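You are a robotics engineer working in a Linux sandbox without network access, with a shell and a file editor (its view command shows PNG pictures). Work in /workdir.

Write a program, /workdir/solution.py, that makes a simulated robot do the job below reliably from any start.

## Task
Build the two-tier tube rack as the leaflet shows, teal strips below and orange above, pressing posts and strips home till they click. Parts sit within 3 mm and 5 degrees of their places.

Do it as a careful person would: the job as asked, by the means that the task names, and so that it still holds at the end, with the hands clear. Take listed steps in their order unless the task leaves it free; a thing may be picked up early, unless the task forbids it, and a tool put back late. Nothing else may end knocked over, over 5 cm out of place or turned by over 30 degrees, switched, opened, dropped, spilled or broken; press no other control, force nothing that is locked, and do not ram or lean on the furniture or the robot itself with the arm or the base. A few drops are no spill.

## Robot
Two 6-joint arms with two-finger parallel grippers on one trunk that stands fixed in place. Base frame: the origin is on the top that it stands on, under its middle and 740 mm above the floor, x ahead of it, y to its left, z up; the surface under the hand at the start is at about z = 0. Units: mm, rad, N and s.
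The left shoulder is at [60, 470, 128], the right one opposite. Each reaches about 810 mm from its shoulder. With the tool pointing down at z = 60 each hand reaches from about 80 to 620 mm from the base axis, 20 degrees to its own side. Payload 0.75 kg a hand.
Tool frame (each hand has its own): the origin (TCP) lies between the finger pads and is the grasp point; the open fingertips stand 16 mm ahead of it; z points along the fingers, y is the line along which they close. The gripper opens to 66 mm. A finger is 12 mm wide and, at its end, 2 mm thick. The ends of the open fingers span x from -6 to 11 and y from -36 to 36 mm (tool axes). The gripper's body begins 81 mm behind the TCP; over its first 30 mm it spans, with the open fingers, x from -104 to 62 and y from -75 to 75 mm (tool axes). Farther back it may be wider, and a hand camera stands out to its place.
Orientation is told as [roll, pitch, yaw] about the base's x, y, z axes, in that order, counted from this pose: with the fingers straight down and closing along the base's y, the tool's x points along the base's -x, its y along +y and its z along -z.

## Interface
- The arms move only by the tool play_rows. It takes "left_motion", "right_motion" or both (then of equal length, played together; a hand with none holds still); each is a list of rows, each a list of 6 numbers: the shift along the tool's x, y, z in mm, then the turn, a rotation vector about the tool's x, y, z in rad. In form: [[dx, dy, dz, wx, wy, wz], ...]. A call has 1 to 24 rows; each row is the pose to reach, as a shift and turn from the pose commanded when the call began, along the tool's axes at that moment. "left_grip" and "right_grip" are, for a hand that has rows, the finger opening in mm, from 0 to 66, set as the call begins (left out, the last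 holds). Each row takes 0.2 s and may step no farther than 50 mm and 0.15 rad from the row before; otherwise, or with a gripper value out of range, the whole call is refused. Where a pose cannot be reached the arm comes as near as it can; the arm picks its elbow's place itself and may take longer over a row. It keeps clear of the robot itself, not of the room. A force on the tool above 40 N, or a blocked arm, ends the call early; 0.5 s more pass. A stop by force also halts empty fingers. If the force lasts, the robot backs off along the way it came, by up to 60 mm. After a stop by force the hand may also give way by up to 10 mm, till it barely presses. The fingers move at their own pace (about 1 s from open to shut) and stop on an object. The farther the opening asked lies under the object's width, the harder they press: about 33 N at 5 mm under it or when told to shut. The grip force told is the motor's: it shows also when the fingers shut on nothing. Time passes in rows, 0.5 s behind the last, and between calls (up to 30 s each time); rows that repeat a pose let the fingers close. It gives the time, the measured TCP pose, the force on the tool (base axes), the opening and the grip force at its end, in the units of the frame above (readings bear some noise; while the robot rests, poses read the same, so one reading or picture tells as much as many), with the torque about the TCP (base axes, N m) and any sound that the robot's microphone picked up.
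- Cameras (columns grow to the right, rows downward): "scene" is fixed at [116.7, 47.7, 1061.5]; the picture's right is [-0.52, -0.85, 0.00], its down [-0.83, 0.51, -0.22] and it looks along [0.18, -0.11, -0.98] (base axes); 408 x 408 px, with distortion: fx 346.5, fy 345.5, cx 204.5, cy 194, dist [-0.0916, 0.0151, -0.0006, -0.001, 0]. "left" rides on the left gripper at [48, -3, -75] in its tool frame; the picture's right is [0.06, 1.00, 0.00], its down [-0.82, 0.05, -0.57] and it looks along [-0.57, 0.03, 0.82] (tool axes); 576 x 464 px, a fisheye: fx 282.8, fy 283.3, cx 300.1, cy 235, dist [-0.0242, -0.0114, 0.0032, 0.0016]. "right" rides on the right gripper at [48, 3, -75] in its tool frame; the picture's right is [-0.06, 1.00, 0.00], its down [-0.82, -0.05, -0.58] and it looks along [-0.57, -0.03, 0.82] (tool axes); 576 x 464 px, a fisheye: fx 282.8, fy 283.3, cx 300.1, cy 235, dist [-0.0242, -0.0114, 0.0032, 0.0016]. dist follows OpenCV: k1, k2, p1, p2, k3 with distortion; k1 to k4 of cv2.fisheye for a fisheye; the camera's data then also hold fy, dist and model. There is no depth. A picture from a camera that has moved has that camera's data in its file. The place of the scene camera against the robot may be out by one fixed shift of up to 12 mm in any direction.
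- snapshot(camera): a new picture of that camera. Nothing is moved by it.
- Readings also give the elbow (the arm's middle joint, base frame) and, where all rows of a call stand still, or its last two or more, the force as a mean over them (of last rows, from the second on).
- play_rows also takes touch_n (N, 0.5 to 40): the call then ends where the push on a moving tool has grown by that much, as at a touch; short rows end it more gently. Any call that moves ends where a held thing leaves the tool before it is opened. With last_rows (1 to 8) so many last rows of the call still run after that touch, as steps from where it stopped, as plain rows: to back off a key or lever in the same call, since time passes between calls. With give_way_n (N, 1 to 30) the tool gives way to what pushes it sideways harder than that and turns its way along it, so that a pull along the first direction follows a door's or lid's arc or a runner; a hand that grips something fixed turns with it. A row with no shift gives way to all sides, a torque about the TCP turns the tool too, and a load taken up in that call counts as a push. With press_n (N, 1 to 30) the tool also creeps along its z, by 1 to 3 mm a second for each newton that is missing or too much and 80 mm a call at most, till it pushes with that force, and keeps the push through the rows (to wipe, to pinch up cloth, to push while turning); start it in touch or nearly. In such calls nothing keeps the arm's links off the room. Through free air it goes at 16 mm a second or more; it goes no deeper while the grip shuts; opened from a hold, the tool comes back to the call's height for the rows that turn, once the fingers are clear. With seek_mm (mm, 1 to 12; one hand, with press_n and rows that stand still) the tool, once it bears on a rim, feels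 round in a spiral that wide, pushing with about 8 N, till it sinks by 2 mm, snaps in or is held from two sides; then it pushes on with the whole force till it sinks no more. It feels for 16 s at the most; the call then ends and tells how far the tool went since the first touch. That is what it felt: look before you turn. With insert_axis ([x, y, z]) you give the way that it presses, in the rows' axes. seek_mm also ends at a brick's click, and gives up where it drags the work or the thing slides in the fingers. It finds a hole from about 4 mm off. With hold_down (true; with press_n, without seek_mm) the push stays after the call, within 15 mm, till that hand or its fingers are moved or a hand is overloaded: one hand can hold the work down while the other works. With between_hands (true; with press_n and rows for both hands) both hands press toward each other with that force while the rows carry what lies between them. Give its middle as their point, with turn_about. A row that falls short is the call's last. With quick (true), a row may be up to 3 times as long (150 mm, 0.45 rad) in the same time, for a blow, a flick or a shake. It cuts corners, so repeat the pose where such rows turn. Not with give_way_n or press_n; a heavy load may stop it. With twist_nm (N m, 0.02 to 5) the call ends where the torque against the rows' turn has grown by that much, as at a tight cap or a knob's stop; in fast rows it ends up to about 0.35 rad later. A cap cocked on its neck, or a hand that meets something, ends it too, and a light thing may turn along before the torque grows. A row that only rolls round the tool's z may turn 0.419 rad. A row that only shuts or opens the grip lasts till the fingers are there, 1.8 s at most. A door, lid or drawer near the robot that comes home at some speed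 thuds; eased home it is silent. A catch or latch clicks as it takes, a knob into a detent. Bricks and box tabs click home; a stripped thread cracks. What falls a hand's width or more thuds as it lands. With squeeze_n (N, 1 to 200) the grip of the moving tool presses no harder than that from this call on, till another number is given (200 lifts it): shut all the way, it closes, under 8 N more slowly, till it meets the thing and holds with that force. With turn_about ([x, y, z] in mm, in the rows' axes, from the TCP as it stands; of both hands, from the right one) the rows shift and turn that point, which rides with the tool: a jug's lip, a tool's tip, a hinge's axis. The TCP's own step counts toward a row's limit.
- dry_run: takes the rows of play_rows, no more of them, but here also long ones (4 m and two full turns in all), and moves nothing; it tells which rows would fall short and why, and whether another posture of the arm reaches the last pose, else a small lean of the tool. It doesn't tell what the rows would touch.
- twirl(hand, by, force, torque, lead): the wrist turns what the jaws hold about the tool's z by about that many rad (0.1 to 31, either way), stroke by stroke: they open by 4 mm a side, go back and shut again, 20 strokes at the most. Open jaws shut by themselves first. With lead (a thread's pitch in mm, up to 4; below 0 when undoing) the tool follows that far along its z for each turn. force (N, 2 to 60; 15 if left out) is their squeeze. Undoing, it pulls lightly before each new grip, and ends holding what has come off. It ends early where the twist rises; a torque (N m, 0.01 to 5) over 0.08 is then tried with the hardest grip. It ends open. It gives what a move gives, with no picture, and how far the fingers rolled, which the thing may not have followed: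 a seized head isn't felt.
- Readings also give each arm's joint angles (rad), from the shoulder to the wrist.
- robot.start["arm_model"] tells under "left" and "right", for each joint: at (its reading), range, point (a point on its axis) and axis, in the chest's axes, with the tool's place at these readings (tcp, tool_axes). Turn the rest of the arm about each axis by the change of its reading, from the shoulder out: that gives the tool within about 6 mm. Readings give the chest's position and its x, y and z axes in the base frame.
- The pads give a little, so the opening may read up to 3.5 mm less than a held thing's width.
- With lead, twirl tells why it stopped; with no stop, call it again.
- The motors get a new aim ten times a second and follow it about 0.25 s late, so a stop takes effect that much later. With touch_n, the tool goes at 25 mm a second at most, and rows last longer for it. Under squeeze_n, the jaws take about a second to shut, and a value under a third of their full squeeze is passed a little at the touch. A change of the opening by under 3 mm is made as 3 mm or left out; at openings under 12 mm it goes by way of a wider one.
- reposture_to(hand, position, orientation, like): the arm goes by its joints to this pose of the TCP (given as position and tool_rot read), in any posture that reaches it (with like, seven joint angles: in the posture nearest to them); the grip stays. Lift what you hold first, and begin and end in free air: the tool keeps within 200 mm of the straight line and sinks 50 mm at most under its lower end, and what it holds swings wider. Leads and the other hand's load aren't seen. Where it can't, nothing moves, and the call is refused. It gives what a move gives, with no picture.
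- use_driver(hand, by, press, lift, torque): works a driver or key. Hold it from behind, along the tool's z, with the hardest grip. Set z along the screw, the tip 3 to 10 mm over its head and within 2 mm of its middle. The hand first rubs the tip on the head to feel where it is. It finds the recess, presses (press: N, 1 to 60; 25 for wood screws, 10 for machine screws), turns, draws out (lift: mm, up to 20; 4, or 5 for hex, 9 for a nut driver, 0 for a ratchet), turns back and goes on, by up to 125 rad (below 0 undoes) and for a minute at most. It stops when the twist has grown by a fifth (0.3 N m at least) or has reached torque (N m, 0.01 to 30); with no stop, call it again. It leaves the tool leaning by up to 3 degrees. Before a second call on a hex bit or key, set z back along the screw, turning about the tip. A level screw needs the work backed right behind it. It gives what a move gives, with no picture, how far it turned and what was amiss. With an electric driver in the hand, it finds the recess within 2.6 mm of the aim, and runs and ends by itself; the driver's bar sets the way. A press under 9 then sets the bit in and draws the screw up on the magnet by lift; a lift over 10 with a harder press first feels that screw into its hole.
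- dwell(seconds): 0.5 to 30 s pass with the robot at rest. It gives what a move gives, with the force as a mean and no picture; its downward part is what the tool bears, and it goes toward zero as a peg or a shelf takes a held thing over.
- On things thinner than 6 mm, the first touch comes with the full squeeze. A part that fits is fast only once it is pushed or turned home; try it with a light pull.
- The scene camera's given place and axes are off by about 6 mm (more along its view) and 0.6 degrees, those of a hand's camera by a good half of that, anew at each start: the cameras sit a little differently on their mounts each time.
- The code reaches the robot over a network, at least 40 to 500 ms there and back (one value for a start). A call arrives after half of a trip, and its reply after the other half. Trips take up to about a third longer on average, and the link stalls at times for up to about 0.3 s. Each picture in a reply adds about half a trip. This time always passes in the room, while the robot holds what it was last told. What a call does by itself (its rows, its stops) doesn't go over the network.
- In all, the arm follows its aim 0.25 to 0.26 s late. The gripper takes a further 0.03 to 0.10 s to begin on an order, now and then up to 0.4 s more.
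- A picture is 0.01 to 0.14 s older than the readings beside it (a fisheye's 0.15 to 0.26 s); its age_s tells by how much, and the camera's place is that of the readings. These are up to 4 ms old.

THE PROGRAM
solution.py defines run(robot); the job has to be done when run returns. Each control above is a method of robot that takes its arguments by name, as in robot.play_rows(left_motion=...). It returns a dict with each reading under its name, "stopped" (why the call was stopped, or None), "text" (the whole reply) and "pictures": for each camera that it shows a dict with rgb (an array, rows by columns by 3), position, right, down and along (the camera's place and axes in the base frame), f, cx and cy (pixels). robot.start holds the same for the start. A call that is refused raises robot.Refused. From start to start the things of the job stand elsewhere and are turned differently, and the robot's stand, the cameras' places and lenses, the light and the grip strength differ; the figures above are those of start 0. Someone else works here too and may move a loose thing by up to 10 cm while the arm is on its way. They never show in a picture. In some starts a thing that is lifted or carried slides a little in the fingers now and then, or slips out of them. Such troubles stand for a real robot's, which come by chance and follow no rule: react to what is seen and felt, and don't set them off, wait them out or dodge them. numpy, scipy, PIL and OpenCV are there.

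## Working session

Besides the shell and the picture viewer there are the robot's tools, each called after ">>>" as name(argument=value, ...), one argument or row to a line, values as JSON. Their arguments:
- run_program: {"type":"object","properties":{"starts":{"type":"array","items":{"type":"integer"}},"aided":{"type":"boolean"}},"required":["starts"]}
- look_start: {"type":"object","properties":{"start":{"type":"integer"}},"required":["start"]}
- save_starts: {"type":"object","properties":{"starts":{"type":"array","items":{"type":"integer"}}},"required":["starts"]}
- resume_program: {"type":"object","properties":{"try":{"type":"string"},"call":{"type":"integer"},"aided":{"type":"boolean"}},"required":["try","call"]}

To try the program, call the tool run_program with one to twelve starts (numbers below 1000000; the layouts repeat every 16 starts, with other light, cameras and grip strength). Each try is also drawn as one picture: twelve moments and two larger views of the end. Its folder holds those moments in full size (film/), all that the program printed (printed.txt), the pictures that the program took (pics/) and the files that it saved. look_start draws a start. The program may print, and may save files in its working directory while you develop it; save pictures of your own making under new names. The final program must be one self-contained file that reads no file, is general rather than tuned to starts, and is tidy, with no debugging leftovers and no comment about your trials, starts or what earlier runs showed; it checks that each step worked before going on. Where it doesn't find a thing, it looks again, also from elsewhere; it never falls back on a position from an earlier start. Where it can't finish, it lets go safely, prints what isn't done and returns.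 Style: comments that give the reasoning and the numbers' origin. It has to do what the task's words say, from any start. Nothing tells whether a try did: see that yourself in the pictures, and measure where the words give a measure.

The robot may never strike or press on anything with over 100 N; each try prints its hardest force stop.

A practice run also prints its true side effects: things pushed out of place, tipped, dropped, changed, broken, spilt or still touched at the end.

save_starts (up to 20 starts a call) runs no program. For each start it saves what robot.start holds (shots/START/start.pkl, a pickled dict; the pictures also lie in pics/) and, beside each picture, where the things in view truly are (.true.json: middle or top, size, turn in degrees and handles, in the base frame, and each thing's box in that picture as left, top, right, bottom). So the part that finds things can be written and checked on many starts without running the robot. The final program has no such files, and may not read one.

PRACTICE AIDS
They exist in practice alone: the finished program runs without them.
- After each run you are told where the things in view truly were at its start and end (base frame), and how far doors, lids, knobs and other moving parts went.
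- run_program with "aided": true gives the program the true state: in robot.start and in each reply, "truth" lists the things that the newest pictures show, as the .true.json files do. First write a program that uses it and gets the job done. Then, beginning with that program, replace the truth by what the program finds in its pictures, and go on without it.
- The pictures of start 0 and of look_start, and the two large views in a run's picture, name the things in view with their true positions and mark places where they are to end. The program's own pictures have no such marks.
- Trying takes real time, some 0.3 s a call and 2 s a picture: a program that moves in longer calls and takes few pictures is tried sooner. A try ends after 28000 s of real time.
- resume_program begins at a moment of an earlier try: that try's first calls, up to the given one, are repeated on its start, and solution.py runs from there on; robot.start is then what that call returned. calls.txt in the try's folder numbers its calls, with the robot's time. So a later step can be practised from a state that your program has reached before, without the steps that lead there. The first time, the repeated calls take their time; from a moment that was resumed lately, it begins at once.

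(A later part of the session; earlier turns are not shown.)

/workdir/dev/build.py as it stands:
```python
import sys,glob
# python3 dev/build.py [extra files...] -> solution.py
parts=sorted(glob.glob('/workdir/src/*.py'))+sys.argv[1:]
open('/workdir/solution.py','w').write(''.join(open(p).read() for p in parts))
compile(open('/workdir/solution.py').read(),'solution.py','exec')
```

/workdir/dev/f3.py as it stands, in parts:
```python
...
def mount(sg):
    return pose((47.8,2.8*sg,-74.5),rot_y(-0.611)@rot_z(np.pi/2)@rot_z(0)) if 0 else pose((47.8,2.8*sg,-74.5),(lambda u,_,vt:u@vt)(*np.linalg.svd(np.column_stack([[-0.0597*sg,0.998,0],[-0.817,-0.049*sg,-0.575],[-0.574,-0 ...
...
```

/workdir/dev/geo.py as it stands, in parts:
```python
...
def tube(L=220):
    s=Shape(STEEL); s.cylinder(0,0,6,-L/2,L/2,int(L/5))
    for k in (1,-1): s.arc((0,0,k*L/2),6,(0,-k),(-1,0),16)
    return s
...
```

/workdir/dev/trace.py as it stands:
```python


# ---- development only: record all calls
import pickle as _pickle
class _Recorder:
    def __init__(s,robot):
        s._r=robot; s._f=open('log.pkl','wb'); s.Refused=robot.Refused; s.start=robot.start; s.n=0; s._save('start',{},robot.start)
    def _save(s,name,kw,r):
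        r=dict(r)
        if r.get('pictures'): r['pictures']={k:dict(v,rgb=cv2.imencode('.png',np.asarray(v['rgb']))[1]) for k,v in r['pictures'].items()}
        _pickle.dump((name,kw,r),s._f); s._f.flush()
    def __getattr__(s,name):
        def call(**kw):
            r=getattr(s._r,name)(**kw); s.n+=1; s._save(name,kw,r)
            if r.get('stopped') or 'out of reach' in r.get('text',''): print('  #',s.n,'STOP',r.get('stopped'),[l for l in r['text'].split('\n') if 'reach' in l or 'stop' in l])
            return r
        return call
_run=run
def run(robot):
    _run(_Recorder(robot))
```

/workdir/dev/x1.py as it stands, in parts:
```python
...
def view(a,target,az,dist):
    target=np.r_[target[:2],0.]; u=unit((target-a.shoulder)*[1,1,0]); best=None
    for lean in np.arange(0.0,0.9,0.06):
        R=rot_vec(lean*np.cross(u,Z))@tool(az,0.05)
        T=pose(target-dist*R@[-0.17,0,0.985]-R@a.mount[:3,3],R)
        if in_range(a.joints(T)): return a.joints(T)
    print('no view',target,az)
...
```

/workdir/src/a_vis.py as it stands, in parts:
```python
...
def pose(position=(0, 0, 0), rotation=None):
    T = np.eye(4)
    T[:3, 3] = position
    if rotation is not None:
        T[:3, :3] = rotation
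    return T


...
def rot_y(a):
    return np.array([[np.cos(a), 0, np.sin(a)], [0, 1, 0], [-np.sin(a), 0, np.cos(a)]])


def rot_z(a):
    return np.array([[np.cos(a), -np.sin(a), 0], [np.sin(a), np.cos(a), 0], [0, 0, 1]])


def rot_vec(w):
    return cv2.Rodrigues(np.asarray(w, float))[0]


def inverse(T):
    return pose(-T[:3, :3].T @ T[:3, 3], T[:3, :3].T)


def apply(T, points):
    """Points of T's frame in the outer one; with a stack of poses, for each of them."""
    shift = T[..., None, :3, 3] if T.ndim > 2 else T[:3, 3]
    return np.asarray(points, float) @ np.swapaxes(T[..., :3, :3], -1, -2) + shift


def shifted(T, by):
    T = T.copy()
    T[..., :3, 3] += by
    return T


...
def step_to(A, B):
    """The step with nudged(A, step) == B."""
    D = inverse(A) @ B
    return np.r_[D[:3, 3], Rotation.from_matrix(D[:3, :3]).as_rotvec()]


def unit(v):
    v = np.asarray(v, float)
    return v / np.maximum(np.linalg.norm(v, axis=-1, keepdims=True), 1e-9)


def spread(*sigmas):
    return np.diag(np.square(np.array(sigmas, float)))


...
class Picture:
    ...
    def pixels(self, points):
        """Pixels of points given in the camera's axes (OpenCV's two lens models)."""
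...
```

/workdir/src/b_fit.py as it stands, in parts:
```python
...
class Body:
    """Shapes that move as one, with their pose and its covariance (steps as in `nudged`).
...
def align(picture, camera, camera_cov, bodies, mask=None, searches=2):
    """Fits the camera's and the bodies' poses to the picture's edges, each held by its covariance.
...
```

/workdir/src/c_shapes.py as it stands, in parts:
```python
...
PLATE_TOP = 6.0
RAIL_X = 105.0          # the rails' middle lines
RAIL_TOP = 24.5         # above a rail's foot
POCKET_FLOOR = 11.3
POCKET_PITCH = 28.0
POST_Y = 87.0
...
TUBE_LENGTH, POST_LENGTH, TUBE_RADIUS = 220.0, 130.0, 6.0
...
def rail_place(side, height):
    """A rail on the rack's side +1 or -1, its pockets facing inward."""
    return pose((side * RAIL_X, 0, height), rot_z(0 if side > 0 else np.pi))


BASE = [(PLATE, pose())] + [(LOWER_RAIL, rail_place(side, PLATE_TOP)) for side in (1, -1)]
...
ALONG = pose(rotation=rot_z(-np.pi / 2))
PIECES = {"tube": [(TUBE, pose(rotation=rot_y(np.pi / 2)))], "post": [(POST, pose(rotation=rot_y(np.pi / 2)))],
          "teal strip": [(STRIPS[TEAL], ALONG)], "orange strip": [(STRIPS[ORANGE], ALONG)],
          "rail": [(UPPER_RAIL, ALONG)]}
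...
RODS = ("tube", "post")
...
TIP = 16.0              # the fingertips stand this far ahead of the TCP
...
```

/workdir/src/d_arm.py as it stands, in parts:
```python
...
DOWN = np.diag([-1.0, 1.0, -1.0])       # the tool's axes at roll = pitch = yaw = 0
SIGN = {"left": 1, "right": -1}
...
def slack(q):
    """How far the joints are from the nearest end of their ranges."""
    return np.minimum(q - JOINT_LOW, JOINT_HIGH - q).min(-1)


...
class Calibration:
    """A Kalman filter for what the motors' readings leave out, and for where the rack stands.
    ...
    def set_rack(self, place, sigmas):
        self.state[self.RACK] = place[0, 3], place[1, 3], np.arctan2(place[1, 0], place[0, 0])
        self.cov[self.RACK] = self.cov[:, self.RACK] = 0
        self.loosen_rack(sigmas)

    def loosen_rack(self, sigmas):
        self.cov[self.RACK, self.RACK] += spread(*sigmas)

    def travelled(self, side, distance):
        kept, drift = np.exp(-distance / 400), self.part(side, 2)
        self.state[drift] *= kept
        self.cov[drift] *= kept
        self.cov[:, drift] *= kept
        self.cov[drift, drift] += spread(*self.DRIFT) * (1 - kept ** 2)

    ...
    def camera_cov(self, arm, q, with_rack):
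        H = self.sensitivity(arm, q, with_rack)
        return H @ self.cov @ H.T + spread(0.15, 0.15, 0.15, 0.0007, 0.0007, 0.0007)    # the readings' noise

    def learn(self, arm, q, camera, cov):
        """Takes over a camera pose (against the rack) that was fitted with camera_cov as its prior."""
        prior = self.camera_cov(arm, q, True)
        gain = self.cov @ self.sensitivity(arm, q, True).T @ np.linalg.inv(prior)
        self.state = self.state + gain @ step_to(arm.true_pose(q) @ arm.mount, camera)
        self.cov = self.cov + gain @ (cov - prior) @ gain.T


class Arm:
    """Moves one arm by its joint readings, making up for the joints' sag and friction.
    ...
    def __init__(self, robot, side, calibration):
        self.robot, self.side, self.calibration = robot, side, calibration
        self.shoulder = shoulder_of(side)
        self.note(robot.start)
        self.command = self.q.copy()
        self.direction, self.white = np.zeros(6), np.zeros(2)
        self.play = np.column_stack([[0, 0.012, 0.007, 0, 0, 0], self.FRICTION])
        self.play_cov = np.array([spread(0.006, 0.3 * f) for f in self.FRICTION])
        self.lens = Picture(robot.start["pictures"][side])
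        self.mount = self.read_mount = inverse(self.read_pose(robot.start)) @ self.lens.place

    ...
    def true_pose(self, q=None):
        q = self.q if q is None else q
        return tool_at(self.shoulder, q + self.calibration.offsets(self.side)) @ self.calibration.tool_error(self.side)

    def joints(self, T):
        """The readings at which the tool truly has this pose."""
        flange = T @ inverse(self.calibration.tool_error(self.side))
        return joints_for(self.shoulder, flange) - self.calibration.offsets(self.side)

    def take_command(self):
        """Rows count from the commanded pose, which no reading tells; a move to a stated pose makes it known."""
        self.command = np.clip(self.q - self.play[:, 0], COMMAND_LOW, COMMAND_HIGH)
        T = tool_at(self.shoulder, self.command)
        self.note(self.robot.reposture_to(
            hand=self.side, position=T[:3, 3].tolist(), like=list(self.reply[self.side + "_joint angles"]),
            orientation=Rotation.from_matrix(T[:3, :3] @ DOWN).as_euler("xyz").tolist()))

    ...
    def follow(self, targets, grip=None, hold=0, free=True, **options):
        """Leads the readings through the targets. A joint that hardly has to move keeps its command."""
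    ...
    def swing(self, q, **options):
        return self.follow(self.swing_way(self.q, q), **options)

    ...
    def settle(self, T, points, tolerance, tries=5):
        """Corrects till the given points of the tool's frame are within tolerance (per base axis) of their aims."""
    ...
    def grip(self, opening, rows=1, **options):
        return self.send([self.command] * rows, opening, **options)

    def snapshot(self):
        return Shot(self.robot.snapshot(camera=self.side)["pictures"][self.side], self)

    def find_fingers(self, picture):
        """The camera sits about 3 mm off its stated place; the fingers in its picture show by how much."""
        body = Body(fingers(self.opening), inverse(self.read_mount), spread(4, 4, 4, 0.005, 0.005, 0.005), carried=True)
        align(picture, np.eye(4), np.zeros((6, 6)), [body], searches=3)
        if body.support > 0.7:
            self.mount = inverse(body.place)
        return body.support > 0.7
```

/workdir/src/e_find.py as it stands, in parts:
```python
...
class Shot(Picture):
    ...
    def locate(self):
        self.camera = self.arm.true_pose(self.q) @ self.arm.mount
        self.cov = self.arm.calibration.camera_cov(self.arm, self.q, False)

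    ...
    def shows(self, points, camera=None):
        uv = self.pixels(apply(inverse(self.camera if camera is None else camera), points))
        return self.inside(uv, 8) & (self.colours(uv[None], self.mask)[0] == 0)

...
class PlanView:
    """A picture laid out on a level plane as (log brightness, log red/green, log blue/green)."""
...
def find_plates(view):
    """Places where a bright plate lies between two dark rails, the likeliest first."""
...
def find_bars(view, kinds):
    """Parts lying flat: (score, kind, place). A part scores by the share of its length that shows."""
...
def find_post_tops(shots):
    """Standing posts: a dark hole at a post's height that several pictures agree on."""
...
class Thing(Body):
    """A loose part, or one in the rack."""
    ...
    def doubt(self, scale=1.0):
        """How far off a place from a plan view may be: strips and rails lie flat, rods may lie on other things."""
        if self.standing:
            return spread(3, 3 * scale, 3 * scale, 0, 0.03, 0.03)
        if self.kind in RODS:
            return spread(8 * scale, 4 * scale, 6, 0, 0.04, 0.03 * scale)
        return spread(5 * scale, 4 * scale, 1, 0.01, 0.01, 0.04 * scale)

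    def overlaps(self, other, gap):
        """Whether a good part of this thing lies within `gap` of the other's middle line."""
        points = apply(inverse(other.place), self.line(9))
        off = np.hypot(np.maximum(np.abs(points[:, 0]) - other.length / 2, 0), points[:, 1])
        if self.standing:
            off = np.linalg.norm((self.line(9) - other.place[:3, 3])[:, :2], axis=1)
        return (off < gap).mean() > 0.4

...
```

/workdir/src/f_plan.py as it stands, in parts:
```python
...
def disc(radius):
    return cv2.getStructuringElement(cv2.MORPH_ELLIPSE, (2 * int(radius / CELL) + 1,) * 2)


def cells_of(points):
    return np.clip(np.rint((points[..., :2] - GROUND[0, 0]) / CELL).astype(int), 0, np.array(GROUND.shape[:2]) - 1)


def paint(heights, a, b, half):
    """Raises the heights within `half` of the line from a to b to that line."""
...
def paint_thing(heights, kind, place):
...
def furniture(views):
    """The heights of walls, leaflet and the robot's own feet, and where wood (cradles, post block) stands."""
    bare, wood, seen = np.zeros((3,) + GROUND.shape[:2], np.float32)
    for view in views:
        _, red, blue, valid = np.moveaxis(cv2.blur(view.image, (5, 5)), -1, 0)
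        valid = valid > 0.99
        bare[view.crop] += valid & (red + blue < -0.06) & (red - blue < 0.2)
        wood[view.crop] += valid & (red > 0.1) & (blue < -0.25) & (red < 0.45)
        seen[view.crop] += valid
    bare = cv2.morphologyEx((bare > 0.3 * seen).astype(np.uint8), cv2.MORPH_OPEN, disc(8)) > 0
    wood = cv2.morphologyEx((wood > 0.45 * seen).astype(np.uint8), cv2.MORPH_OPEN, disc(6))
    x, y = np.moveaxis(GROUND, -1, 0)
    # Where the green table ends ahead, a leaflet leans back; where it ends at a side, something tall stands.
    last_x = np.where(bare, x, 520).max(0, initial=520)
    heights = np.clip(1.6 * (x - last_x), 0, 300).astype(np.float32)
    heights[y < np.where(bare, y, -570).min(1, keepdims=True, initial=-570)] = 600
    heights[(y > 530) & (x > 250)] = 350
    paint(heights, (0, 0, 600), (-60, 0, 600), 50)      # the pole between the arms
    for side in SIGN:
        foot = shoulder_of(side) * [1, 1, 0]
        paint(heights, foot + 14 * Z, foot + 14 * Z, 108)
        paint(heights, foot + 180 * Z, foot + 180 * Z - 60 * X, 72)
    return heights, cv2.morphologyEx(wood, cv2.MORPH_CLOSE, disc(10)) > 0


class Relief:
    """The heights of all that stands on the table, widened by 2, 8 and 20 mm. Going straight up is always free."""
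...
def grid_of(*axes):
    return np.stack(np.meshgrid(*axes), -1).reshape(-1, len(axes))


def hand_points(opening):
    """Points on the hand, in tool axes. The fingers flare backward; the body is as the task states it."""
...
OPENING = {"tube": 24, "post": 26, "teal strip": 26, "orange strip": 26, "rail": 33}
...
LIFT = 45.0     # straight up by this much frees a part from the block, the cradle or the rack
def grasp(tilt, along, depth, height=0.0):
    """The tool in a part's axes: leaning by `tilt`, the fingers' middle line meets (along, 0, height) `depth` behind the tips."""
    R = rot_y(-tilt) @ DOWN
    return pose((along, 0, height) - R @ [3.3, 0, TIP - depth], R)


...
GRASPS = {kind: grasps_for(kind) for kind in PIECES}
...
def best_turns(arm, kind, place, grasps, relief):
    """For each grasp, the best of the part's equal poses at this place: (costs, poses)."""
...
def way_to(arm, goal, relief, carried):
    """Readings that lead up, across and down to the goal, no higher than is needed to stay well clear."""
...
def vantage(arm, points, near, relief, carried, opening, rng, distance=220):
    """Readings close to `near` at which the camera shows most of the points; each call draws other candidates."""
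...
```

View /workdir/pics/m.png

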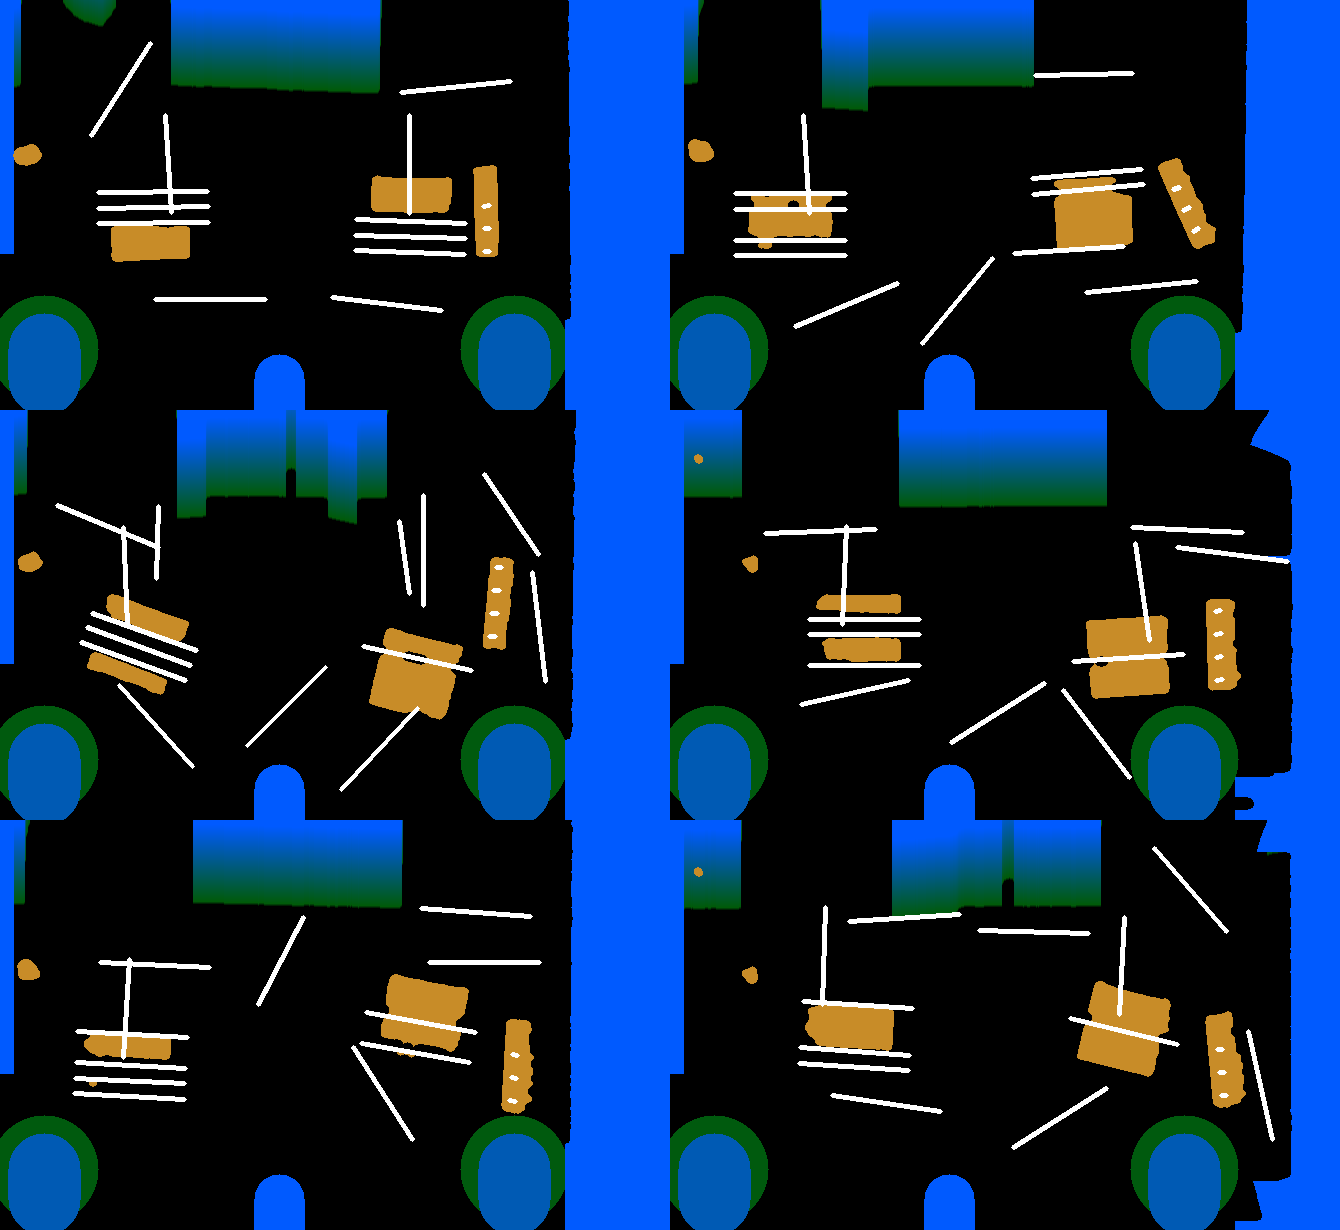

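```bash
cd /workdir; python3 - <<'E'
s=open('src/f_plan.py').read()
s=s.replace('''        bare[view.crop] += valid & (red + blue < -0.06) & (red - blue < 0.2)
''','''        bare[view.crop] += valid & ((red + blue < -0.06) & (red - blue < 0.2) | (red > 0.45))   # or an orange strip
''')
s=s.replace('''cv2.MORPH_OPEN, disc(8)) > 0
''','''cv2.MORPH_OPEN, disc(8))
    bare = cv2.morphologyEx(bare, cv2.MORPH_CLOSE, disc(16)) > 0
''')
open('src/f_plan.py','w').write(s)
E
cat > src/g_world.py <<'E'


# ---------------------------------------------------------------- what stands where

POST_FOOT = 12.0        # a post's lower end, above the table
UPPER_FOOT = 128.0      # an upper rail's foot


def tier(foot, strip):
    return [("tube", [pose((0, i * POCKET_PITCH, foot + POCKET_FLOOR + TUBE_RADIUS)) for i in range(-2, 3)]),
            (strip, [pose((k * RAIL_X, 0, foot + RAIL_TOP - 1.5), rot_z(np.pi / 2)) for k in (1, -1)])]


# The leaflet's steps 2 to 7: a kind of part, and its seats in the rack's axes.
STEPS = (tier(PLATE_TOP, "teal strip")
         + [("post", [pose((x, y, POST_FOOT + POST_LENGTH / 2), rot_y(-np.pi / 2))
                      for x, y in grid_of([-RAIL_X, RAIL_X], [-POST_Y, POST_Y])]),
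            ("rail", [rail_place(k, UPPER_FOOT) @ inverse(ALONG) for k in (1, -1)])]
         + tier(UPPER_FOOT, "orange strip"))
COUNT = {kind: sum(len(seats) for other, seats in STEPS if other == kind) for kind in PIECES}

# Where each hand looks down at first: x, y (towards its own side) and its heading; together they cover the table.
OVERVIEWS = [(350, -30, -1.0), (370, 80, -1.57), (370, 330, -1.57), (170, 230, 0), (350, 230, 0), (540, 230, 0)]
BY_THE_WALL = [(520, 440, 0), (400, 470, 1.57), (250, 440, 0)]


class Failed(Exception):
    """A step that cannot be done."""


def upright(place):
    """A lying rod's place, rolled so that its z points up."""
    along = place[:3, 0]
    if abs(along[2]) > 0.8:
        return place
    across = unit(np.cross(Z, along))
    return pose(place[:3, 3], np.column_stack([along, across, np.cross(along, across)]))


class World:
    """The arms, the rack with what is built in, and the loose parts; and the ways to look at them."""

    def __init__(self, robot):
        self.calibration = Calibration()
        self.arms = [Arm(robot, side, self.calibration) for side in SIGN]
        self.rng = np.random.default_rng(1)
        self.loose, self.built = [], []
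        self.fixed = self.wood = None
        self.busy = None
        for arm in self.arms:
            arm.find_fingers(arm.lens)
            arm.take_command()

    # ------------------------------------------------------------ room

    def relief(self, without=None):
        heights, rack = self.fixed.copy(), self.calibration.rack
        # Wood is as high as a cradle's ribs, except for the floor between them under a cradled tube.
        floor = np.zeros_like(heights)
        for thing in self.loose:
            if thing.kind == "tube" and thing.place[2, 3] > 16:
                paint(floor, *apply(thing.place, [(-30, 0, 0), (30, 0, 0)]), 26)
                for x in (-68, 68):
                    paint(heights, *apply(thing.place, [(x, -20, 5), (x, 20, 5)]), 8)
        heights = np.maximum(heights, self.wood * np.where(floor > 0, 9, 28)).astype(np.float32)
        for y in np.linspace(-84, 84, 9):
            paint(heights, *apply(rack, [(-102, y, PLATE_TOP), (102, y, PLATE_TOP)]), 20)
        for k in (1, -1):
            paint_thing(heights, "rail", rack @ rail_place(k, PLATE_TOP) @ inverse(ALONG))
        for part in self.built:
            paint_thing(heights, part.kind, rack @ part.place)
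        for thing in self.loose:
            if thing is not without:
                paint_thing(heights, thing.kind, thing.place)
        return Relief(heights)

    def carried(self, arm):
        """The points of the hand and of what it holds, in tool axes."""
        points = hand_points(arm.opening)
        if arm.load:
            line = arm.load.line(25) - 6 * arm.true_pose()[2, :3] * (arm.load.kind in RODS)
            points = np.r_[points, line]
        return points

    def resting(self, arm):
        """Beside its own shoulder, out of the other arm's way and above everything."""
        k = SIGN[arm.side]
        return arm.joints(pose((215, 430 * k, 330), rot_z(-0.25 * k) @ DOWN))

    def call_up(self, arm):
        """One arm works at a time; the other rests."""
        if self.busy not in (None, arm):
            self.travel(self.busy, self.resting(self.busy))
        self.busy = arm

    def travel(self, arm, goal, **options):
        if self.fixed is None:
            return arm.swing(goal, **options)
        return arm.follow(way_to(arm, goal, self.relief(), self.carried(arm)), **options)

    # ------------------------------------------------------------ looking

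    def overview(self, arm, target, heading, distance):
        """A picture from above a spot, leaning outward no more than the arm's length requires."""
        target = np.r_[target[:2], 0.0]
        outward = unit((target - arm.shoulder) * [1, 1, 0])
        for lean in np.arange(0, 1.0, 0.06):
            R = rot_vec(lean * np.cross(outward, Z)) @ rot_z(heading) @ rot_y(-0.05) @ DOWN
            q = arm.joints(pose(target - R @ (distance * unit([-0.17, 0, 1]) + arm.mount[:3, 3]), R))
            if slack(q) > 0:
                self.call_up(arm)
                self.travel(arm, q, hold=1, grip=66)
                return [arm.snapshot()]
        return []

    def look(self, arm, points, near=None, distance=220):
        """A picture that shows the points, taken with the joints close to `near`, so that their errors are alike."""
        self.call_up(arm)
        opening = arm.opening if arm.load else 66
        carried = self.carried(arm) if arm.load else hand_points(opening)
        q = vantage(arm, points, arm.q if near is None else near, self.relief(), carried, opening, self.rng, distance)
        if q is not None:
            self.travel(arm, q, hold=1, grip=None if arm.load else opening)
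        return arm.snapshot()

    def rack_bodies(self, place=None):
        """The rack as it is built so far. Rods mirror the rack around them, so they only count as hiding it."""
        place = self.calibration.rack if place is None else place
        solid, rods = list(BASE), []
        for part in self.built:
            (rods if part.kind in RODS else solid).extend((shape, part.place @ T) for shape, T in part.pieces)
        return [Body(solid, place), Body(rods, place, traced=False)]

    def sight_rack(self, shot, others=()):
        """Measures the camera against the rack, and other bodies with it. False if the rack is not there."""
        arm, bodies = shot.arm, self.rack_bodies()
        shot.locate()
        before = [body.place for body in others]
        camera, cov = align(shot, shot.camera, self.calibration.camera_cov(arm, shot.q, True), bodies + list(others),
                            shot.mask, 3)
        say("    rack", bodies[0].seen, round(bodies[0].support, 2), step_to(shot.camera, camera)[:3],
            [(b.seen, round(b.support, 2), step_to(p, b.place) * [1, 1, 1, 57, 57, 57]) for p, b in zip(before, others)])
        shot.fitted = camera
        if bodies[0].seen < 60 or bodies[0].support < 0.55:
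            for body, place in zip(others, before):
                body.place = place
            return False
        self.calibration.learn(arm, shot.q, camera, cov[:6, :6])
        for i, body in enumerate(others):
            body.cov = None if body.cov is None else cov[18 + 6 * i:24 + 6 * i, 18 + 6 * i:24 + 6 * i]
        shot.locate()
        return True

    def find_rack(self, shots):
        """Searches whole pictures for the rack. It looks the same when turned by half, so the nearer turn is kept."""
        for shot in shots:
            for place in find_plates(PlanView(shot, 15))[:2]:
                if place[:3, 0] @ self.calibration.rack[:3, 0] < 0:
                    place = place @ pose(rotation=rot_z(np.pi))
                bodies = self.rack_bodies(place)
                bodies[0].cov = spread(12, 12, 0, 0, 0, 0.06)
                align(shot, shot.camera, shot.cov, bodies, shot.mask, 3)
                if bodies[0].seen > 250 and bodies[0].support > 0.6:
                    self.calibration.set_rack(bodies[0].place, (25, 25, 0.1))
                    return self.sight_rack(shot)
        return False

    def balance_white(self, arm, shots):
        """The plate is white, which shows the camera's colour cast."""
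        spots = apply(self.calibration.rack, grid_of(np.linspace(-70, 70, 8), np.linspace(-80, 80, 8), [PLATE_TOP]))
        colours = np.log(8 + np.concatenate(
            [shot.colours(shot.pixels(apply(inverse(shot.camera), spots))[None])[0, shot.shows(spots)] for shot in shots]))
        colours = colours[colours.max(1) < 5.5]      # not burnt out
        if len(colours):
            arm.white = np.median(colours[:, [0, 2]] - colours[:, [1]], axis=0)

    def sweep(self, arm, jitter=0.0):
        k = SIGN[arm.side]
        views = np.array(OVERVIEWS + (BY_THE_WALL if k < 0 else []))
        views += jitter * self.rng.uniform(-1, 1, views.shape) * [40, 40, 0.5]
        return [shot for x, y, heading in views for shot in self.overview(arm, (x, k * y), k * heading, 400)]

    def survey(self):
        """Finds the rack, calibrates both arms on it, and lists the loose parts."""
        for arm in self.arms:
            arm.swing(self.resting(arm))
        shots, found = [], False
        for arm in self.arms:
            mine = self.sweep(arm)
            found = found or self.find_rack(mine)
            if not found:
                mine = self.sweep(arm, 1.0)
                if not self.find_rack(mine):
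                    raise Failed("the rack's base is not to be seen")
                found = True
            middle = self.calibration.rack[:3, 3]
            heading = np.arctan2(*(middle - arm.shoulder)[1::-1])
            close = self.overview(arm, middle, heading + 0.9, 290) + self.overview(arm, middle, heading - 0.9, 290)
            for shot in mine[:1] + close + mine[1:]:
                self.calibration.travelled(arm.side, 600)
                self.sight_rack(shot)
            self.calibration.travelled(arm.side, 2000)
            for shot in mine + close:
                shot.locate()
            self.balance_white(arm, mine + close)
            shots += mine
        for shot in shots:
            shot.locate()
        self.fixed, self.wood = furniture([PlanView(shot, 0) for shot in shots])
        self.loose = self.list_things(shots, list(PIECES))

    def list_things(self, shots, kinds):
        """The loose parts of these kinds in the pictures, apart from those already known."""
        bars = [kind for kind in kinds if kind != "post"]
        found = [bar for shot in shots for bar in find_bars(PlanView(shot, 12), bars)] if bars else []
        found += find_post_tops(shots) if "post" in kinds else []
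        rack = self.calibration.rack
        known = self.loose + [Thing(part.kind, rack @ part.place) for part in self.built] + [
            Thing("rail", rack @ rail_place(k, PLATE_TOP) @ inverse(ALONG)) for k in (1, -1)]
        things, tried = [], []
        for score, kind, place in sorted(found, key=lambda f: -f[0]):
            thing = Thing(kind, place)
            taken = [other for other in known + things if other.kind == kind]
            if (any(thing.overlaps(other, 16) for other in taken) or score < LEAST_SCORE[kind]
                    or any(thing.overlaps(other, 5) for other in tried if other.kind == kind)
                    or self.fixed[tuple(cells_of(place[:3, 3]))] > 60):
                continue
            tried.append(Thing(kind, place))
            # A rail's pockets may face either way.
            options = [Thing(kind, place @ pose(rotation=rot_z(turn)), thing.doubt(1.3))
                       for turn in ((0, np.pi) if kind == "rail" else (0,))]
            thing = max(options, key=lambda option: option.fit(shots))
            thing.score = score + thing.support
            say("  candidate", kind, round(score, 2), round(thing.support, 2), thing.place[:3, 3].round())
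            if thing.support > LEAST_SUPPORT[kind] and not any(thing.overlaps(other, 10) for other in taken):
                things.append(thing)
        things.sort(key=lambda thing: -thing.score)
        missing = {kind: COUNT[kind] - sum(other.kind == kind for other in self.loose + self.built) for kind in kinds}
        return [thing for kind in kinds for thing in [t for t in things if t.kind == kind][:missing[kind]]]


LEAST_SCORE = {"tube": 0.4, "post": 0.45, "teal strip": 0.33, "orange strip": 0.33, "rail": 0.33}
LEAST_SUPPORT = {"tube": 0.55, "post": 0.45, "teal strip": 0.35, "orange strip": 0.35, "rail": 0.55}


def say(*words):
    with np.printoptions(precision=1, suppress=True, linewidth=200):
        print(*words)
E
cat > src/h_job.py <<'E'


# ---------------------------------------------------------------- the job

class Plan:
    """A way to move a part: the arm, the tool in the part's axes, and the part's places at both ends."""

    def __init__(self, cost, arm, grasp, source, seat, target):
        self.cost, self.arm, self.grasp = cost, arm, grasp
        self.source, self.seat, self.target = source, seat, target


class Job(World):

    def seat_costs(self, kind, seats):
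        """For each arm and grasp, the best seat: (costs, seats' numbers, the part's places in the rack's axes)."""
        rack, relief, (grasps, dislike) = self.calibration.rack, self.relief(), GRASPS[kind]
        table = {}
        for arm in self.arms:
            costs, places = map(np.array, zip(*[best_turns(arm, kind, rack @ seat, grasps, relief) for seat in seats]))
            best, each = costs.argmin(0), np.arange(len(grasps))
            table[arm] = costs[best, each] + dislike, best, inverse(rack) @ places[best, each]
        return table

    def plan(self, thing, seats, table, arms=None):
        grasps, relief, plans = GRASPS[thing.kind][0], self.relief(thing), []
        place = upright(thing.place) if thing.kind in RODS else thing.place
        for arm in arms or self.arms:
            costs, sources = best_turns(arm, thing.kind, place, grasps, relief)
            seat_costs, numbers, targets = table[arm]
            i = (costs + seat_costs).argmin()
            plans.append(Plan(costs[i] + seat_costs[i], arm, grasps[i], sources[i], seats[numbers[i]], targets[i]))
        return min(plans, key=lambda plan: plan.cost)

    # ------------------------------------------------------------ taking

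    def refit(self, thing, shot, cov):
        """Fits a loose part against the camera as the readings place it, so that the arm's errors cancel."""
        trial = Thing(thing.kind, upright(thing.place) if thing.kind in RODS else thing.place, cov)
        others = [Body(other.pieces, other.place, traced=False) for other in self.loose if other is not thing]
        _, cov = align(shot, shot.camera, np.zeros((6, 6)), [trial] + others, shot.mask, 3)
        say("    refit", trial.seen, round(trial.support, 2), trial.place[:3, 3] - thing.place[:3, 3], trial.place[:3, 3],
            np.degrees(trial.place[2, :2]))
        if trial.seen < 12 or trial.support < LEAST_SUPPORT[thing.kind]:
            return False
        thing.place, thing.cov = trial.place, cov[6:12, 6:12]
        return True

    def take(self, thing, seats, table, plan):
        arm, kind = plan.arm, thing.kind
        ends = thing.line(5) if not thing.standing else thing.line(9)[np.argsort(thing.line(9)[:, 2])[-2:]]
        shot = self.look(arm, ends, arm.joints(plan.source @ plan.grasp), 140 if thing.standing else 200)
        if not self.refit(thing, shot, spread(5, 5, 5, 0.02, 0.03, 0.03)):
            return None
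        plan = self.plan(thing, seats, table, [arm])
        if not np.isfinite(plan.cost):
            return None
        turn = inverse(upright(thing.place) if kind in RODS else thing.place) @ plan.source
        above = shifted(plan.source @ plan.grasp, 28 * Z)
        self.travel(arm, arm.joints(above), hold=1, grip=66)
        if not self.refit(thing, arm.snapshot(), spread(1.5, 1.5, 1.0, 0.008, 0.008, 0.008)):
            return None
        source = (upright(thing.place) if kind in RODS else thing.place) @ turn
        tool, tips = source @ plan.grasp, [(3, 0, TIP)]
        arm.line(shifted(tool, 16 * Z), grip=OPENING[kind], hold=2)
        arm.settle(shifted(tool, 16 * Z), tips, [1.5, 1.5, 4], 2)
        arm.line(tool, pace=10)
        arm.settle(tool, tips, [1.5, 1.5, 0.7], 3)
        say("    at grasp", apply(arm.true_pose(), tips[0]) - apply(tool, tips[0]), arm.force)
        arm.grip(0)
        arm.grip(0)
        say("    closed", arm.opening, arm.reply[arm.side + "_grip_force"], apply(arm.true_pose(), tips[0]) - apply(tool, tips[0]))
        # Closing centres the part between the fingers and turns it into their plane.
        hold = inverse(arm.true_pose()) @ source
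        along = unit(hold[:3, 0] * [1, 0, 1])
        across = Y * np.sign(hold[1, 1])
        hold = pose(hold[:3, 3] * [1, 0, 1], np.column_stack([along, across, np.cross(along, across)]))
        self.loose.remove(thing)
        arm.load = Thing(kind, hold, spread(1.5, 0.3, 1.2, 0.02, 0.015, 0.006))
        arm.line(shifted(arm.true_pose(), LIFT * Z), pace=15)
        return plan

    # ------------------------------------------------------------ placing

    def sight_load(self, arm):
        """A picture of the held part over the rack corrects both."""
        body = Body(arm.load.pieces, inverse(arm.mount) @ arm.load.place, arm.load.cov, carried=True)
        seen = self.sight_rack(arm.snapshot(), [body])
        if body.support > 0.5:
            arm.load.place = arm.mount @ body.place
        return seen

    def tool_for(self, arm, place):
        """The tool's pose with the held part at a place in the rack's axes."""
        return self.calibration.rack @ place @ inverse(arm.load.place)

    def hover(self, arm, plan, height):
        above = shifted(plan.target, height * Z)
        self.calibration.loosen_rack((2, 2, 0.015))
        self.travel(arm, arm.joints(self.tool_for(arm, above)), hold=1)
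        return self.sight_load(arm)

    def lay_tube(self, arm, plan):
        """A tube has under 1 mm to spare at each end. So one end is dipped into its pocket and slid to the back wall."""
        self.hover(arm, plan, 28)
        k = 1 if (inverse(plan.target)[:3, :3] @ Z)[0] >= 0 else -1
        k = self.rng.choice([1, -1])
        low = plan.target[:3, 3] + k * TUBE_LENGTH / 2 * X

        def dipped(angle, out, up):
            return self.tool_for(arm, pose(low + k * out * X + up * Z, rot_y(k * angle)) @ pose(-low) @ plan.target)

        ends = arm.load.line()
        arm.line(dipped(0.08, -4.5, 18))
        arm.settle(dipped(0.08, -4.5, 18), ends, [1.5, 1.5, 3], 3)
        for place in (dipped(0.08, -4.5, 2.5), dipped(0.08, 1.5, 2.5), dipped(0.0, 1.2, -0.5)):
            arm.line(place, pace=6, free=False)
            arm.settle(place, ends, [1.5, 1.5, 1.5], 1)
            say("    tube", *(apply(inverse(self.calibration.rack) @ arm.true_pose(), ends) - plan.seat[:3, 3]), arm.force)

    def release(self, arm):
        arm.grip(OPENING[arm.load.kind] - 2)
        arm.load = None
        arm.line(shifted(arm.true_pose(), LIFT * Z), pace=15)

    def fill(self, kind, seats):
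        seats = list(seats)
        for _ in range(len(seats) + 2):
            if not seats:
                break
            table = self.seat_costs(kind, seats)
            plans = [(self.plan(thing, seats, table), thing) for thing in self.loose if thing.kind == kind]
            plan, thing = min(plans, key=lambda p: p[0].cost)
            say(kind, [round(p.cost, 1) for p, _ in plans], plan.arm.side, thing.place[:3, 3], "grasp", plan.grasp[:3, 2:].T)
            if not np.isfinite(plan.cost):
                return
            plan = self.take(thing, seats, table, plan)
            if plan is None:
                continue
            self.lay_tube(plan.arm, plan)
            self.release(plan.arm)
            self.built.append(Thing(kind, plan.seat))
            seats = [seat for seat in seats if seat is not plan.seat]
            self.calibration.loosen_rack((2, 2, 0.015))
            self.sight_rack(self.look(plan.arm, apply(self.calibration.rack, self.built[-1].line(5))))


def run(robot):
    job = Job(robot)
    job.survey()
    for kind, seats in STEPS[:1]:
        job.fill(kind, seats)
E
python3 - <<'E'
s=open('/workdir/src/d_arm.py').read()
s=s.replace('''        self.command = self.q.copy()
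        self.direction, self.white''','''        self.command, self.load = self.q.copy(), None       # the load's place is in tool axes
        self.direction, self.white''')
open('/workdir/src/d_arm.py','w').write(s)
E
python3 dev/build.py dev/trace.py
```

```text
(no output)
```

>>> run_program(
  starts=[0,1],
  aided=true,
)

```text
start 0: the program ran to its end; ended at 251 s after 178 calls; force stops 0; side effects: none; picture: runs/010_start0/film.png
truly, at the start (base frame, mm): white rack base middle [405.0, -16.0, 20.0], turned 175.0 degrees; long bright tube middle [161.0, 139.0, 6.0], turned -90.0 degrees; long bright tube middle [580.0, 317.0, 20.0], turned 147.0 degrees; long bright tube middle [313.0, 252.0, 22.0], turned -89.0 degrees; long bright tube middle [344.0, 252.0, 22.0], turned -89.0 degrees; long bright tube middle [375.0, 253.0, 22.0], turned -89.0 degrees; long bright tube middle [254.0, -261.0, 22.0], turned -92.0 degrees; long bright tube middle [285.0, -262.0, 22.0], turned -92.0 degrees; long bright tube middle [316.0, -263.0, 22.0], turned -92.0 degrees; long bright tube middle [585.0, -353.0, 6.0], turned -84.0 degrees; long bright tube middle [151.0, -215.0, 6.0], turned -97.0 degrees; black side rail middle [431.0, 222.0, 17.0], turned 3.0 degrees; black side rail middle [430.0, -260.0, 17.0], turned 0.0 degrees; short bright post middle [256.0, -415.0, 71.0], turned 91.0 degrees; short bright post middle [302.0, -415.0, 71.0], turned 91.0 degrees; short bright post middle [347.0, -414.0, 71.0], turned 91.0 degrees
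truly, at the end (base frame, mm): white rack base middle [406.0, -17.0, 20.0], turned 175.0 degrees; long bright tube middle [409.0, 11.0, 24.0], turned 175.0 degrees; long bright tube middle [411.0, 39.0, 24.0], turned 175.0 degrees; long bright tube middle [313.0, 252.0, 22.0], turned -89.0 degrees; long bright tube middle [344.0, 252.0, 22.0], turned -89.0 degrees; long bright tube middle [375.0, 253.0, 22.0], turned -89.0 degrees; long bright tube middle [403.0, -44.0, 24.0], turned -5.0 degrees; long bright tube middle [285.0, -262.0, 22.0], turned -92.0 degrees; long bright tube middle [316.0, -263.0, 22.0], turned -92.0 degrees; long bright tube middle [402.0, -72.0, 24.0], turned 175.0 degrees; long bright tube middle [407.0, -17.0, 24.0], turned 175.0 degrees; black side rail middle [431.0, 222.0, 17.0], turned 3.0 degrees; black side rail middle [430.0, -260.0, 17.0], turned 0.0 degrees; short bright post middle [256.0, -415.0, 71.0], turned 91.0 degrees; short bright post middle [302.0, -415.0, 71.0], turned 91.0 degrees; short bright post middle [347.0, -414.0, 71.0], turned 91.0 degrees
 -0.3, -0.1]))]
    tube [-105.2   -1.1    3. ] [114.   -0.9  20.9] [0.7 1.6 3.3]
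    tube [-109.9   -1.7    4.7] [109.3  -2.3  23.2] [1.6 1.5 3.7]
    tube [-109.     0.2    1.3] [111.   -0.1   2.2] [ 6.3  6.2 10. ]
    rack 403 0.79 [1.2 0.3 0.1] []
tube [np.float64(1.2), np.float64(1.1), np.float64(1.5), np.float64(0.6), np.float64(1.7), np.float64(1.7), np.float64(1.2), np.float64(1.0)] right [ 159.1 -215.3    6.7] grasp [[ 0.2  0.  -1. ]
 [ 1.2  0.  12. ]]
    refit 114 0.83 [ 0.6 -0.2  0.5] [ 159.7 -215.5    7.2] [-0.2  0. ]
    refit 79 0.68 [0.4 0.3 0.3] [ 160.1 -215.2    7.5] [-0.1 -0. ]
    at grasp [-0.1 -0.1 -0.5] [ 0.3 -0.3  3.3]
    closed 11.2 33.1 [-1.1 -0.4 -0.9]
    rack 67 0.93 [-1.   0.1 -1.8] [(70, 0.7, array([-0.3,  0. , -0.2, -0. ,  0.2,  0.2]))]
    tube [-105.1   -0.1    3.4] [114.2  -0.   21.3] [-0.3  1.3  2.6]
    tube [-110.4   -0.5    3.4] [108.8  -0.8  21.7] [ 9.2 12.9 -2.7]
    tube [-110.     0.1    8. ] [110.    1.6   9.9] [ 4.5  6.6 11.7]
    rack 381 0.7 [0.9 0.5 1.3] []
tube [np.float64(3.9), np.float64(3.6), np.float64(3.9), np.float64(3.9), np.float64(4.2), np.float64(3.5), np.float64(3.1)] left [165.4 138.6   7.3] grasp [[-0.2  0.  -1. ]
 [ 5.3  0.  10.9]]
    refit 104 0.74 [ 1.  -1.2 -0.7] [166.4 137.4   6.6] [0.5 0. ]
    refit 86 0.7 [-0.7 -0.5  0.3] [165.7 137.    6.9] [ 0.5 -0. ]
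    at grasp [ 0.9 -0.4 -0.5] [ 0.3 -1.7  8. ]
    closed 11.2 32.8 [-2.9 -0.6 -0.3]
    rack 81 0.89 [-0.3  0.2  0.3] [(71, 0.51, array([ 0.4, -0.1,  0.3,  0. , -0.3,  0.3]))]
    tube [105.2   0.5   4.3] [-114.     0.1   22. ] [-5.5  7.1 -1.3]
    tube [109.1  -1.8   2. ] [-110.    -2.1   22. ] [-3.7  2.7  1.9]
    tube [110.1  -1.6   8. ] [-109.9   -0.9    6.5] [-1.3 -2.   9.8]
    rack 349 0.6 [-0.1  1.1  0.4] []
tube [np.float64(3.9), np.float64(3.6), np.float64(3.9), np.float64(4.4), np.float64(4.2), np.float64(4.3)] right [ 263.3 -259.9   22.2] grasp [[-0.2  0.  -1. ]
 [ 5.3  0.  10.9]]
    refit 104 0.82 [-1.3 -0.7  0.6] [ 262.  -260.6   22.8] [0.1 0. ]
    refit 83 0.77 [ 0.7 -0.5  0.4] [ 262.7 -261.1   23.2] [ 0. -0.]
    at grasp [-0.7  1.6 -0.4] [-4.5 -3.2  0. ]
    closed 11.2 32.9 [-0.1  2.5 -0.2]
    rack 63 0.81 [-0.2 -0.4 -0.4] [(70, 0.77, array([-0.1, -0.1,  0.2, -0. ,  0.1, -0.1]))]
    tube [-114.     1.3   21.5] [105.3   1.5   3.4] [-6.2 -5.4  1. ]
    tube [-109.1    2.1   21.1] [110.2   0.8   2.8] [1.4 1.7 3.5]
    tube [-110.1   -0.2    0.9] [109.9  -0.3   1.9] [7.5 7.3 8.3]
    rack 378 0.67 [-0.7 -0.3  1.4] []

start 1: the program ran to its end; ended at 260 s after 175 calls; force stops 0; side effects: none; picture: runs/010_start1/film.png
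truly, at the start (base frame, mm): white rack base middle [401.0, 17.0, 20.0], turned -92.0 degrees; long bright tube middle [247.0, 319.0, 22.0], turned -90.0 degrees; long bright tube middle [278.0, 319.0, 22.0], turned -90.0 degrees; long bright tube middle [149.0, 206.0, 6.0], turned 113.0 degrees; long bright tube middle [340.0, 319.0, 22.0], turned -90.0 degrees; long bright tube middle [371.0, 319.0, 22.0], turned -90.0 degrees; long bright tube middle [157.0, -16.0, 6.0], turned -40.0 degrees; long bright tube middle [185.0, -384.0, 6.0], turned -84.0 degrees; long bright tube middle [259.0, -239.0, 6.0], turned 94.0 degrees; long bright tube middle [380.0, -278.0, 22.0], turned -85.0 degrees; long bright tube middle [411.0, -275.0, 22.0], turned -85.0 degrees; black side rail middle [430.0, 286.0, 17.0], turned 3.0 degrees; black side rail middle [610.0, -269.0, 17.0], turned -89.0 degrees; short bright post middle [299.0, -493.0, 71.0], turned 115.0 degrees; short bright post middle [341.0, -474.0, 71.0], turned 115.0 degrees; short bright post middle [382.0, -454.0, 71.0], turned 115.0 degrees
truly, at the end (base frame, mm): white rack base middle [401.0, 17.0, 20.0], turned -92.0 degrees; long bright tube middle [401.0, 17.0, 24.0], turned -92.0 degrees; long bright tube middle [277.0, 319.0, 22.0], turned -90.0 degrees; long bright tube middle [428.0, 16.0, 24.0], turned -92.0 degrees; long bright tube middle [339.0, 319.0, 22.0], turned -90.0 degrees; long bright tube middle [345.0, 17.0, 24.0], turned 88.0 degrees; long bright tube middle [372.0, 19.0, 24.0], turned 88.0 degrees; long bright tube middle [456.0, 16.0, 24.0], turned 88.0 degrees; long bright tube middle [259.0, -239.0, 6.0], turned 94.0 degrees; long bright tube middle [380.0, -278.0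, 22.0], turned -85.0 degrees; long bright tube middle [411.0, -275.0, 22.0], turned -85.0 degrees; black side rail middle [430.0, 286.0, 17.0], turned 3.0 degrees; black side rail middle [610.0, -269.0, 17.0], turned -89.0 degrees; short bright post middle [299.0, -493.0, 71.0], turned 115.0 degrees; short bright post middle [341.0, -474.0, 71.0], turned 115.0 degrees; short bright post middle [382.0, -454.0, 71.0], turned 115.0 degrees
.2] [108.8  -0.2  -0.2] [ 13.9 -15.3   0.1]
    rack 395 0.77 [0.4 0.5 0.1] []
tube [np.float64(3.5), np.float64(3.1), np.float64(3.6), np.float64(3.2), np.float64(3.4), np.float64(3.4), np.float64(7.3), np.float64(3.1)] left [374.8 313.   22.3] grasp [[ 0.   0.  -1. ]
 [23.3  0.  10.8]]
    refit 103 0.72 [-0.3  0.6  0.6] [374.5 313.6  22.9] [-0.1  0. ]
    refit 72 0.74 [ 1.4 -0.2  0.2] [375.9 313.4  23.1] [-0.2 -0. ]
    at grasp [ 0.5 -0.9 -0.1] [ 1.5 -1.3  4.1]
    closed 11.2 31.6 [ 0.5 -0.8 -0.6]
    rack 53 0.89 [ 0.2 -0.1 -0.7] [(58, 0.72, array([-0. , -0.1,  0.2,  0. , -0. ,  0. ]))]
    tube [-107.3    0.2    3.3] [112.    0.3  20.9] [  4.9 -10.6  -1.2]
    tube [-110.5   -0.3    1. ] [108.6  -1.   20.3] [  6.7 -10.7   0.3]
    tube [-111.4   -0.9    1.2] [108.6  -1.    1.2] [ 0.6 -3.7  9.5]
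    rack 353 0.78 [0.  0.7 0.3] []
tube [np.float64(3.7), np.float64(3.5), np.float64(3.5), np.float64(3.7), np.float64(3.6), np.float64(7.3), np.float64(3.4)] right [ 177.3 -387.     7.9] grasp [[-0.3  0.  -0.9]
 [27.3  0.  10.4]]
  # 122 STOP None ["right hand out of reach, approached as far as the arm can: row 13 (row 13: the arm would meet the robot's body; short by 18.0 mm and 0.122 rad)"]
    refit 104 0.82 [ 2.2  1.5 -0.6] [ 179.5 -385.6    7.2] [ 0.5 -0. ]
    refit 80 0.81 [-0.1  0.1  0.1] [ 179.4 -385.5    7.3] [ 0.5 -0. ]
    at grasp [ 1.2 -0.2 -0.1] [2.8 1.  2.5]
    closed 11.2 31.5 [ 0.9 -0.7 -0.4]
    rack 73 0.82 [ 0.8  0.9 -0.3] [(65, 0.52, array([ 0.5, -0.2,  0.5,  0. , -0.4, -0.2]))]
    tube [105.5  -0.4   4.8] [-113.8   -1.1   22.2] [-14.4 -14.7  -0.9]
    tube [111.1  -1.2   0.4] [-108.2   -0.8   18.6] [4.  2.8 3.8]
    tube [110.7  -0.5   2.2] [-109.3   -0.2    1.7] [-13.9 -12.5   1.3]
    rack 379 0.72 [-0.8  0.7  0.9] []
tube [np.float64(3.9), np.float64(3.7), np.float64(3.7), np.float64(4.0), np.float64(4.1), np.float64(7.3)] left [250.6 314.4  21.8] grasp [[-0.2  0.  -1. ]
 [ 5.3  0.  10.9]]
    refit 104 0.61 [-0.3 -0.6  0.8] [250.2 313.8  22.6] [ 0.3 -0. ]
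    refit 83 0.67 [0.6 0.2 0.1] [250.9 314.   22.7] [0.3 0. ]
    at grasp [0.3 0.  0.1] [ 2.9 -0.4  3.7]
    closed 11.2 32.1 [-0.5 -0.6 -0.8]
    rack 74 0.76 [ 0.4  0.2 -0.2] [(69, 0.52, array([-0. , -0.3, -0.1,  0. , -0.1,  0.2]))]
    tube [-116.4   -0.2   25.1] [102.8  -1.1   6. ] [-2.4  1.5  1.5]
    tube [-108.9   -1.3   21. ] [110.4  -0.7   3.7] [ 10.2 -13.2  -2.2]
    tube [-109.7   -0.7    1.5] [110.3  -0.7   0.3] [ 0.8 -1.5  4. ]
    rack 356 0.73 [0.1 0.4 0.4] []
```

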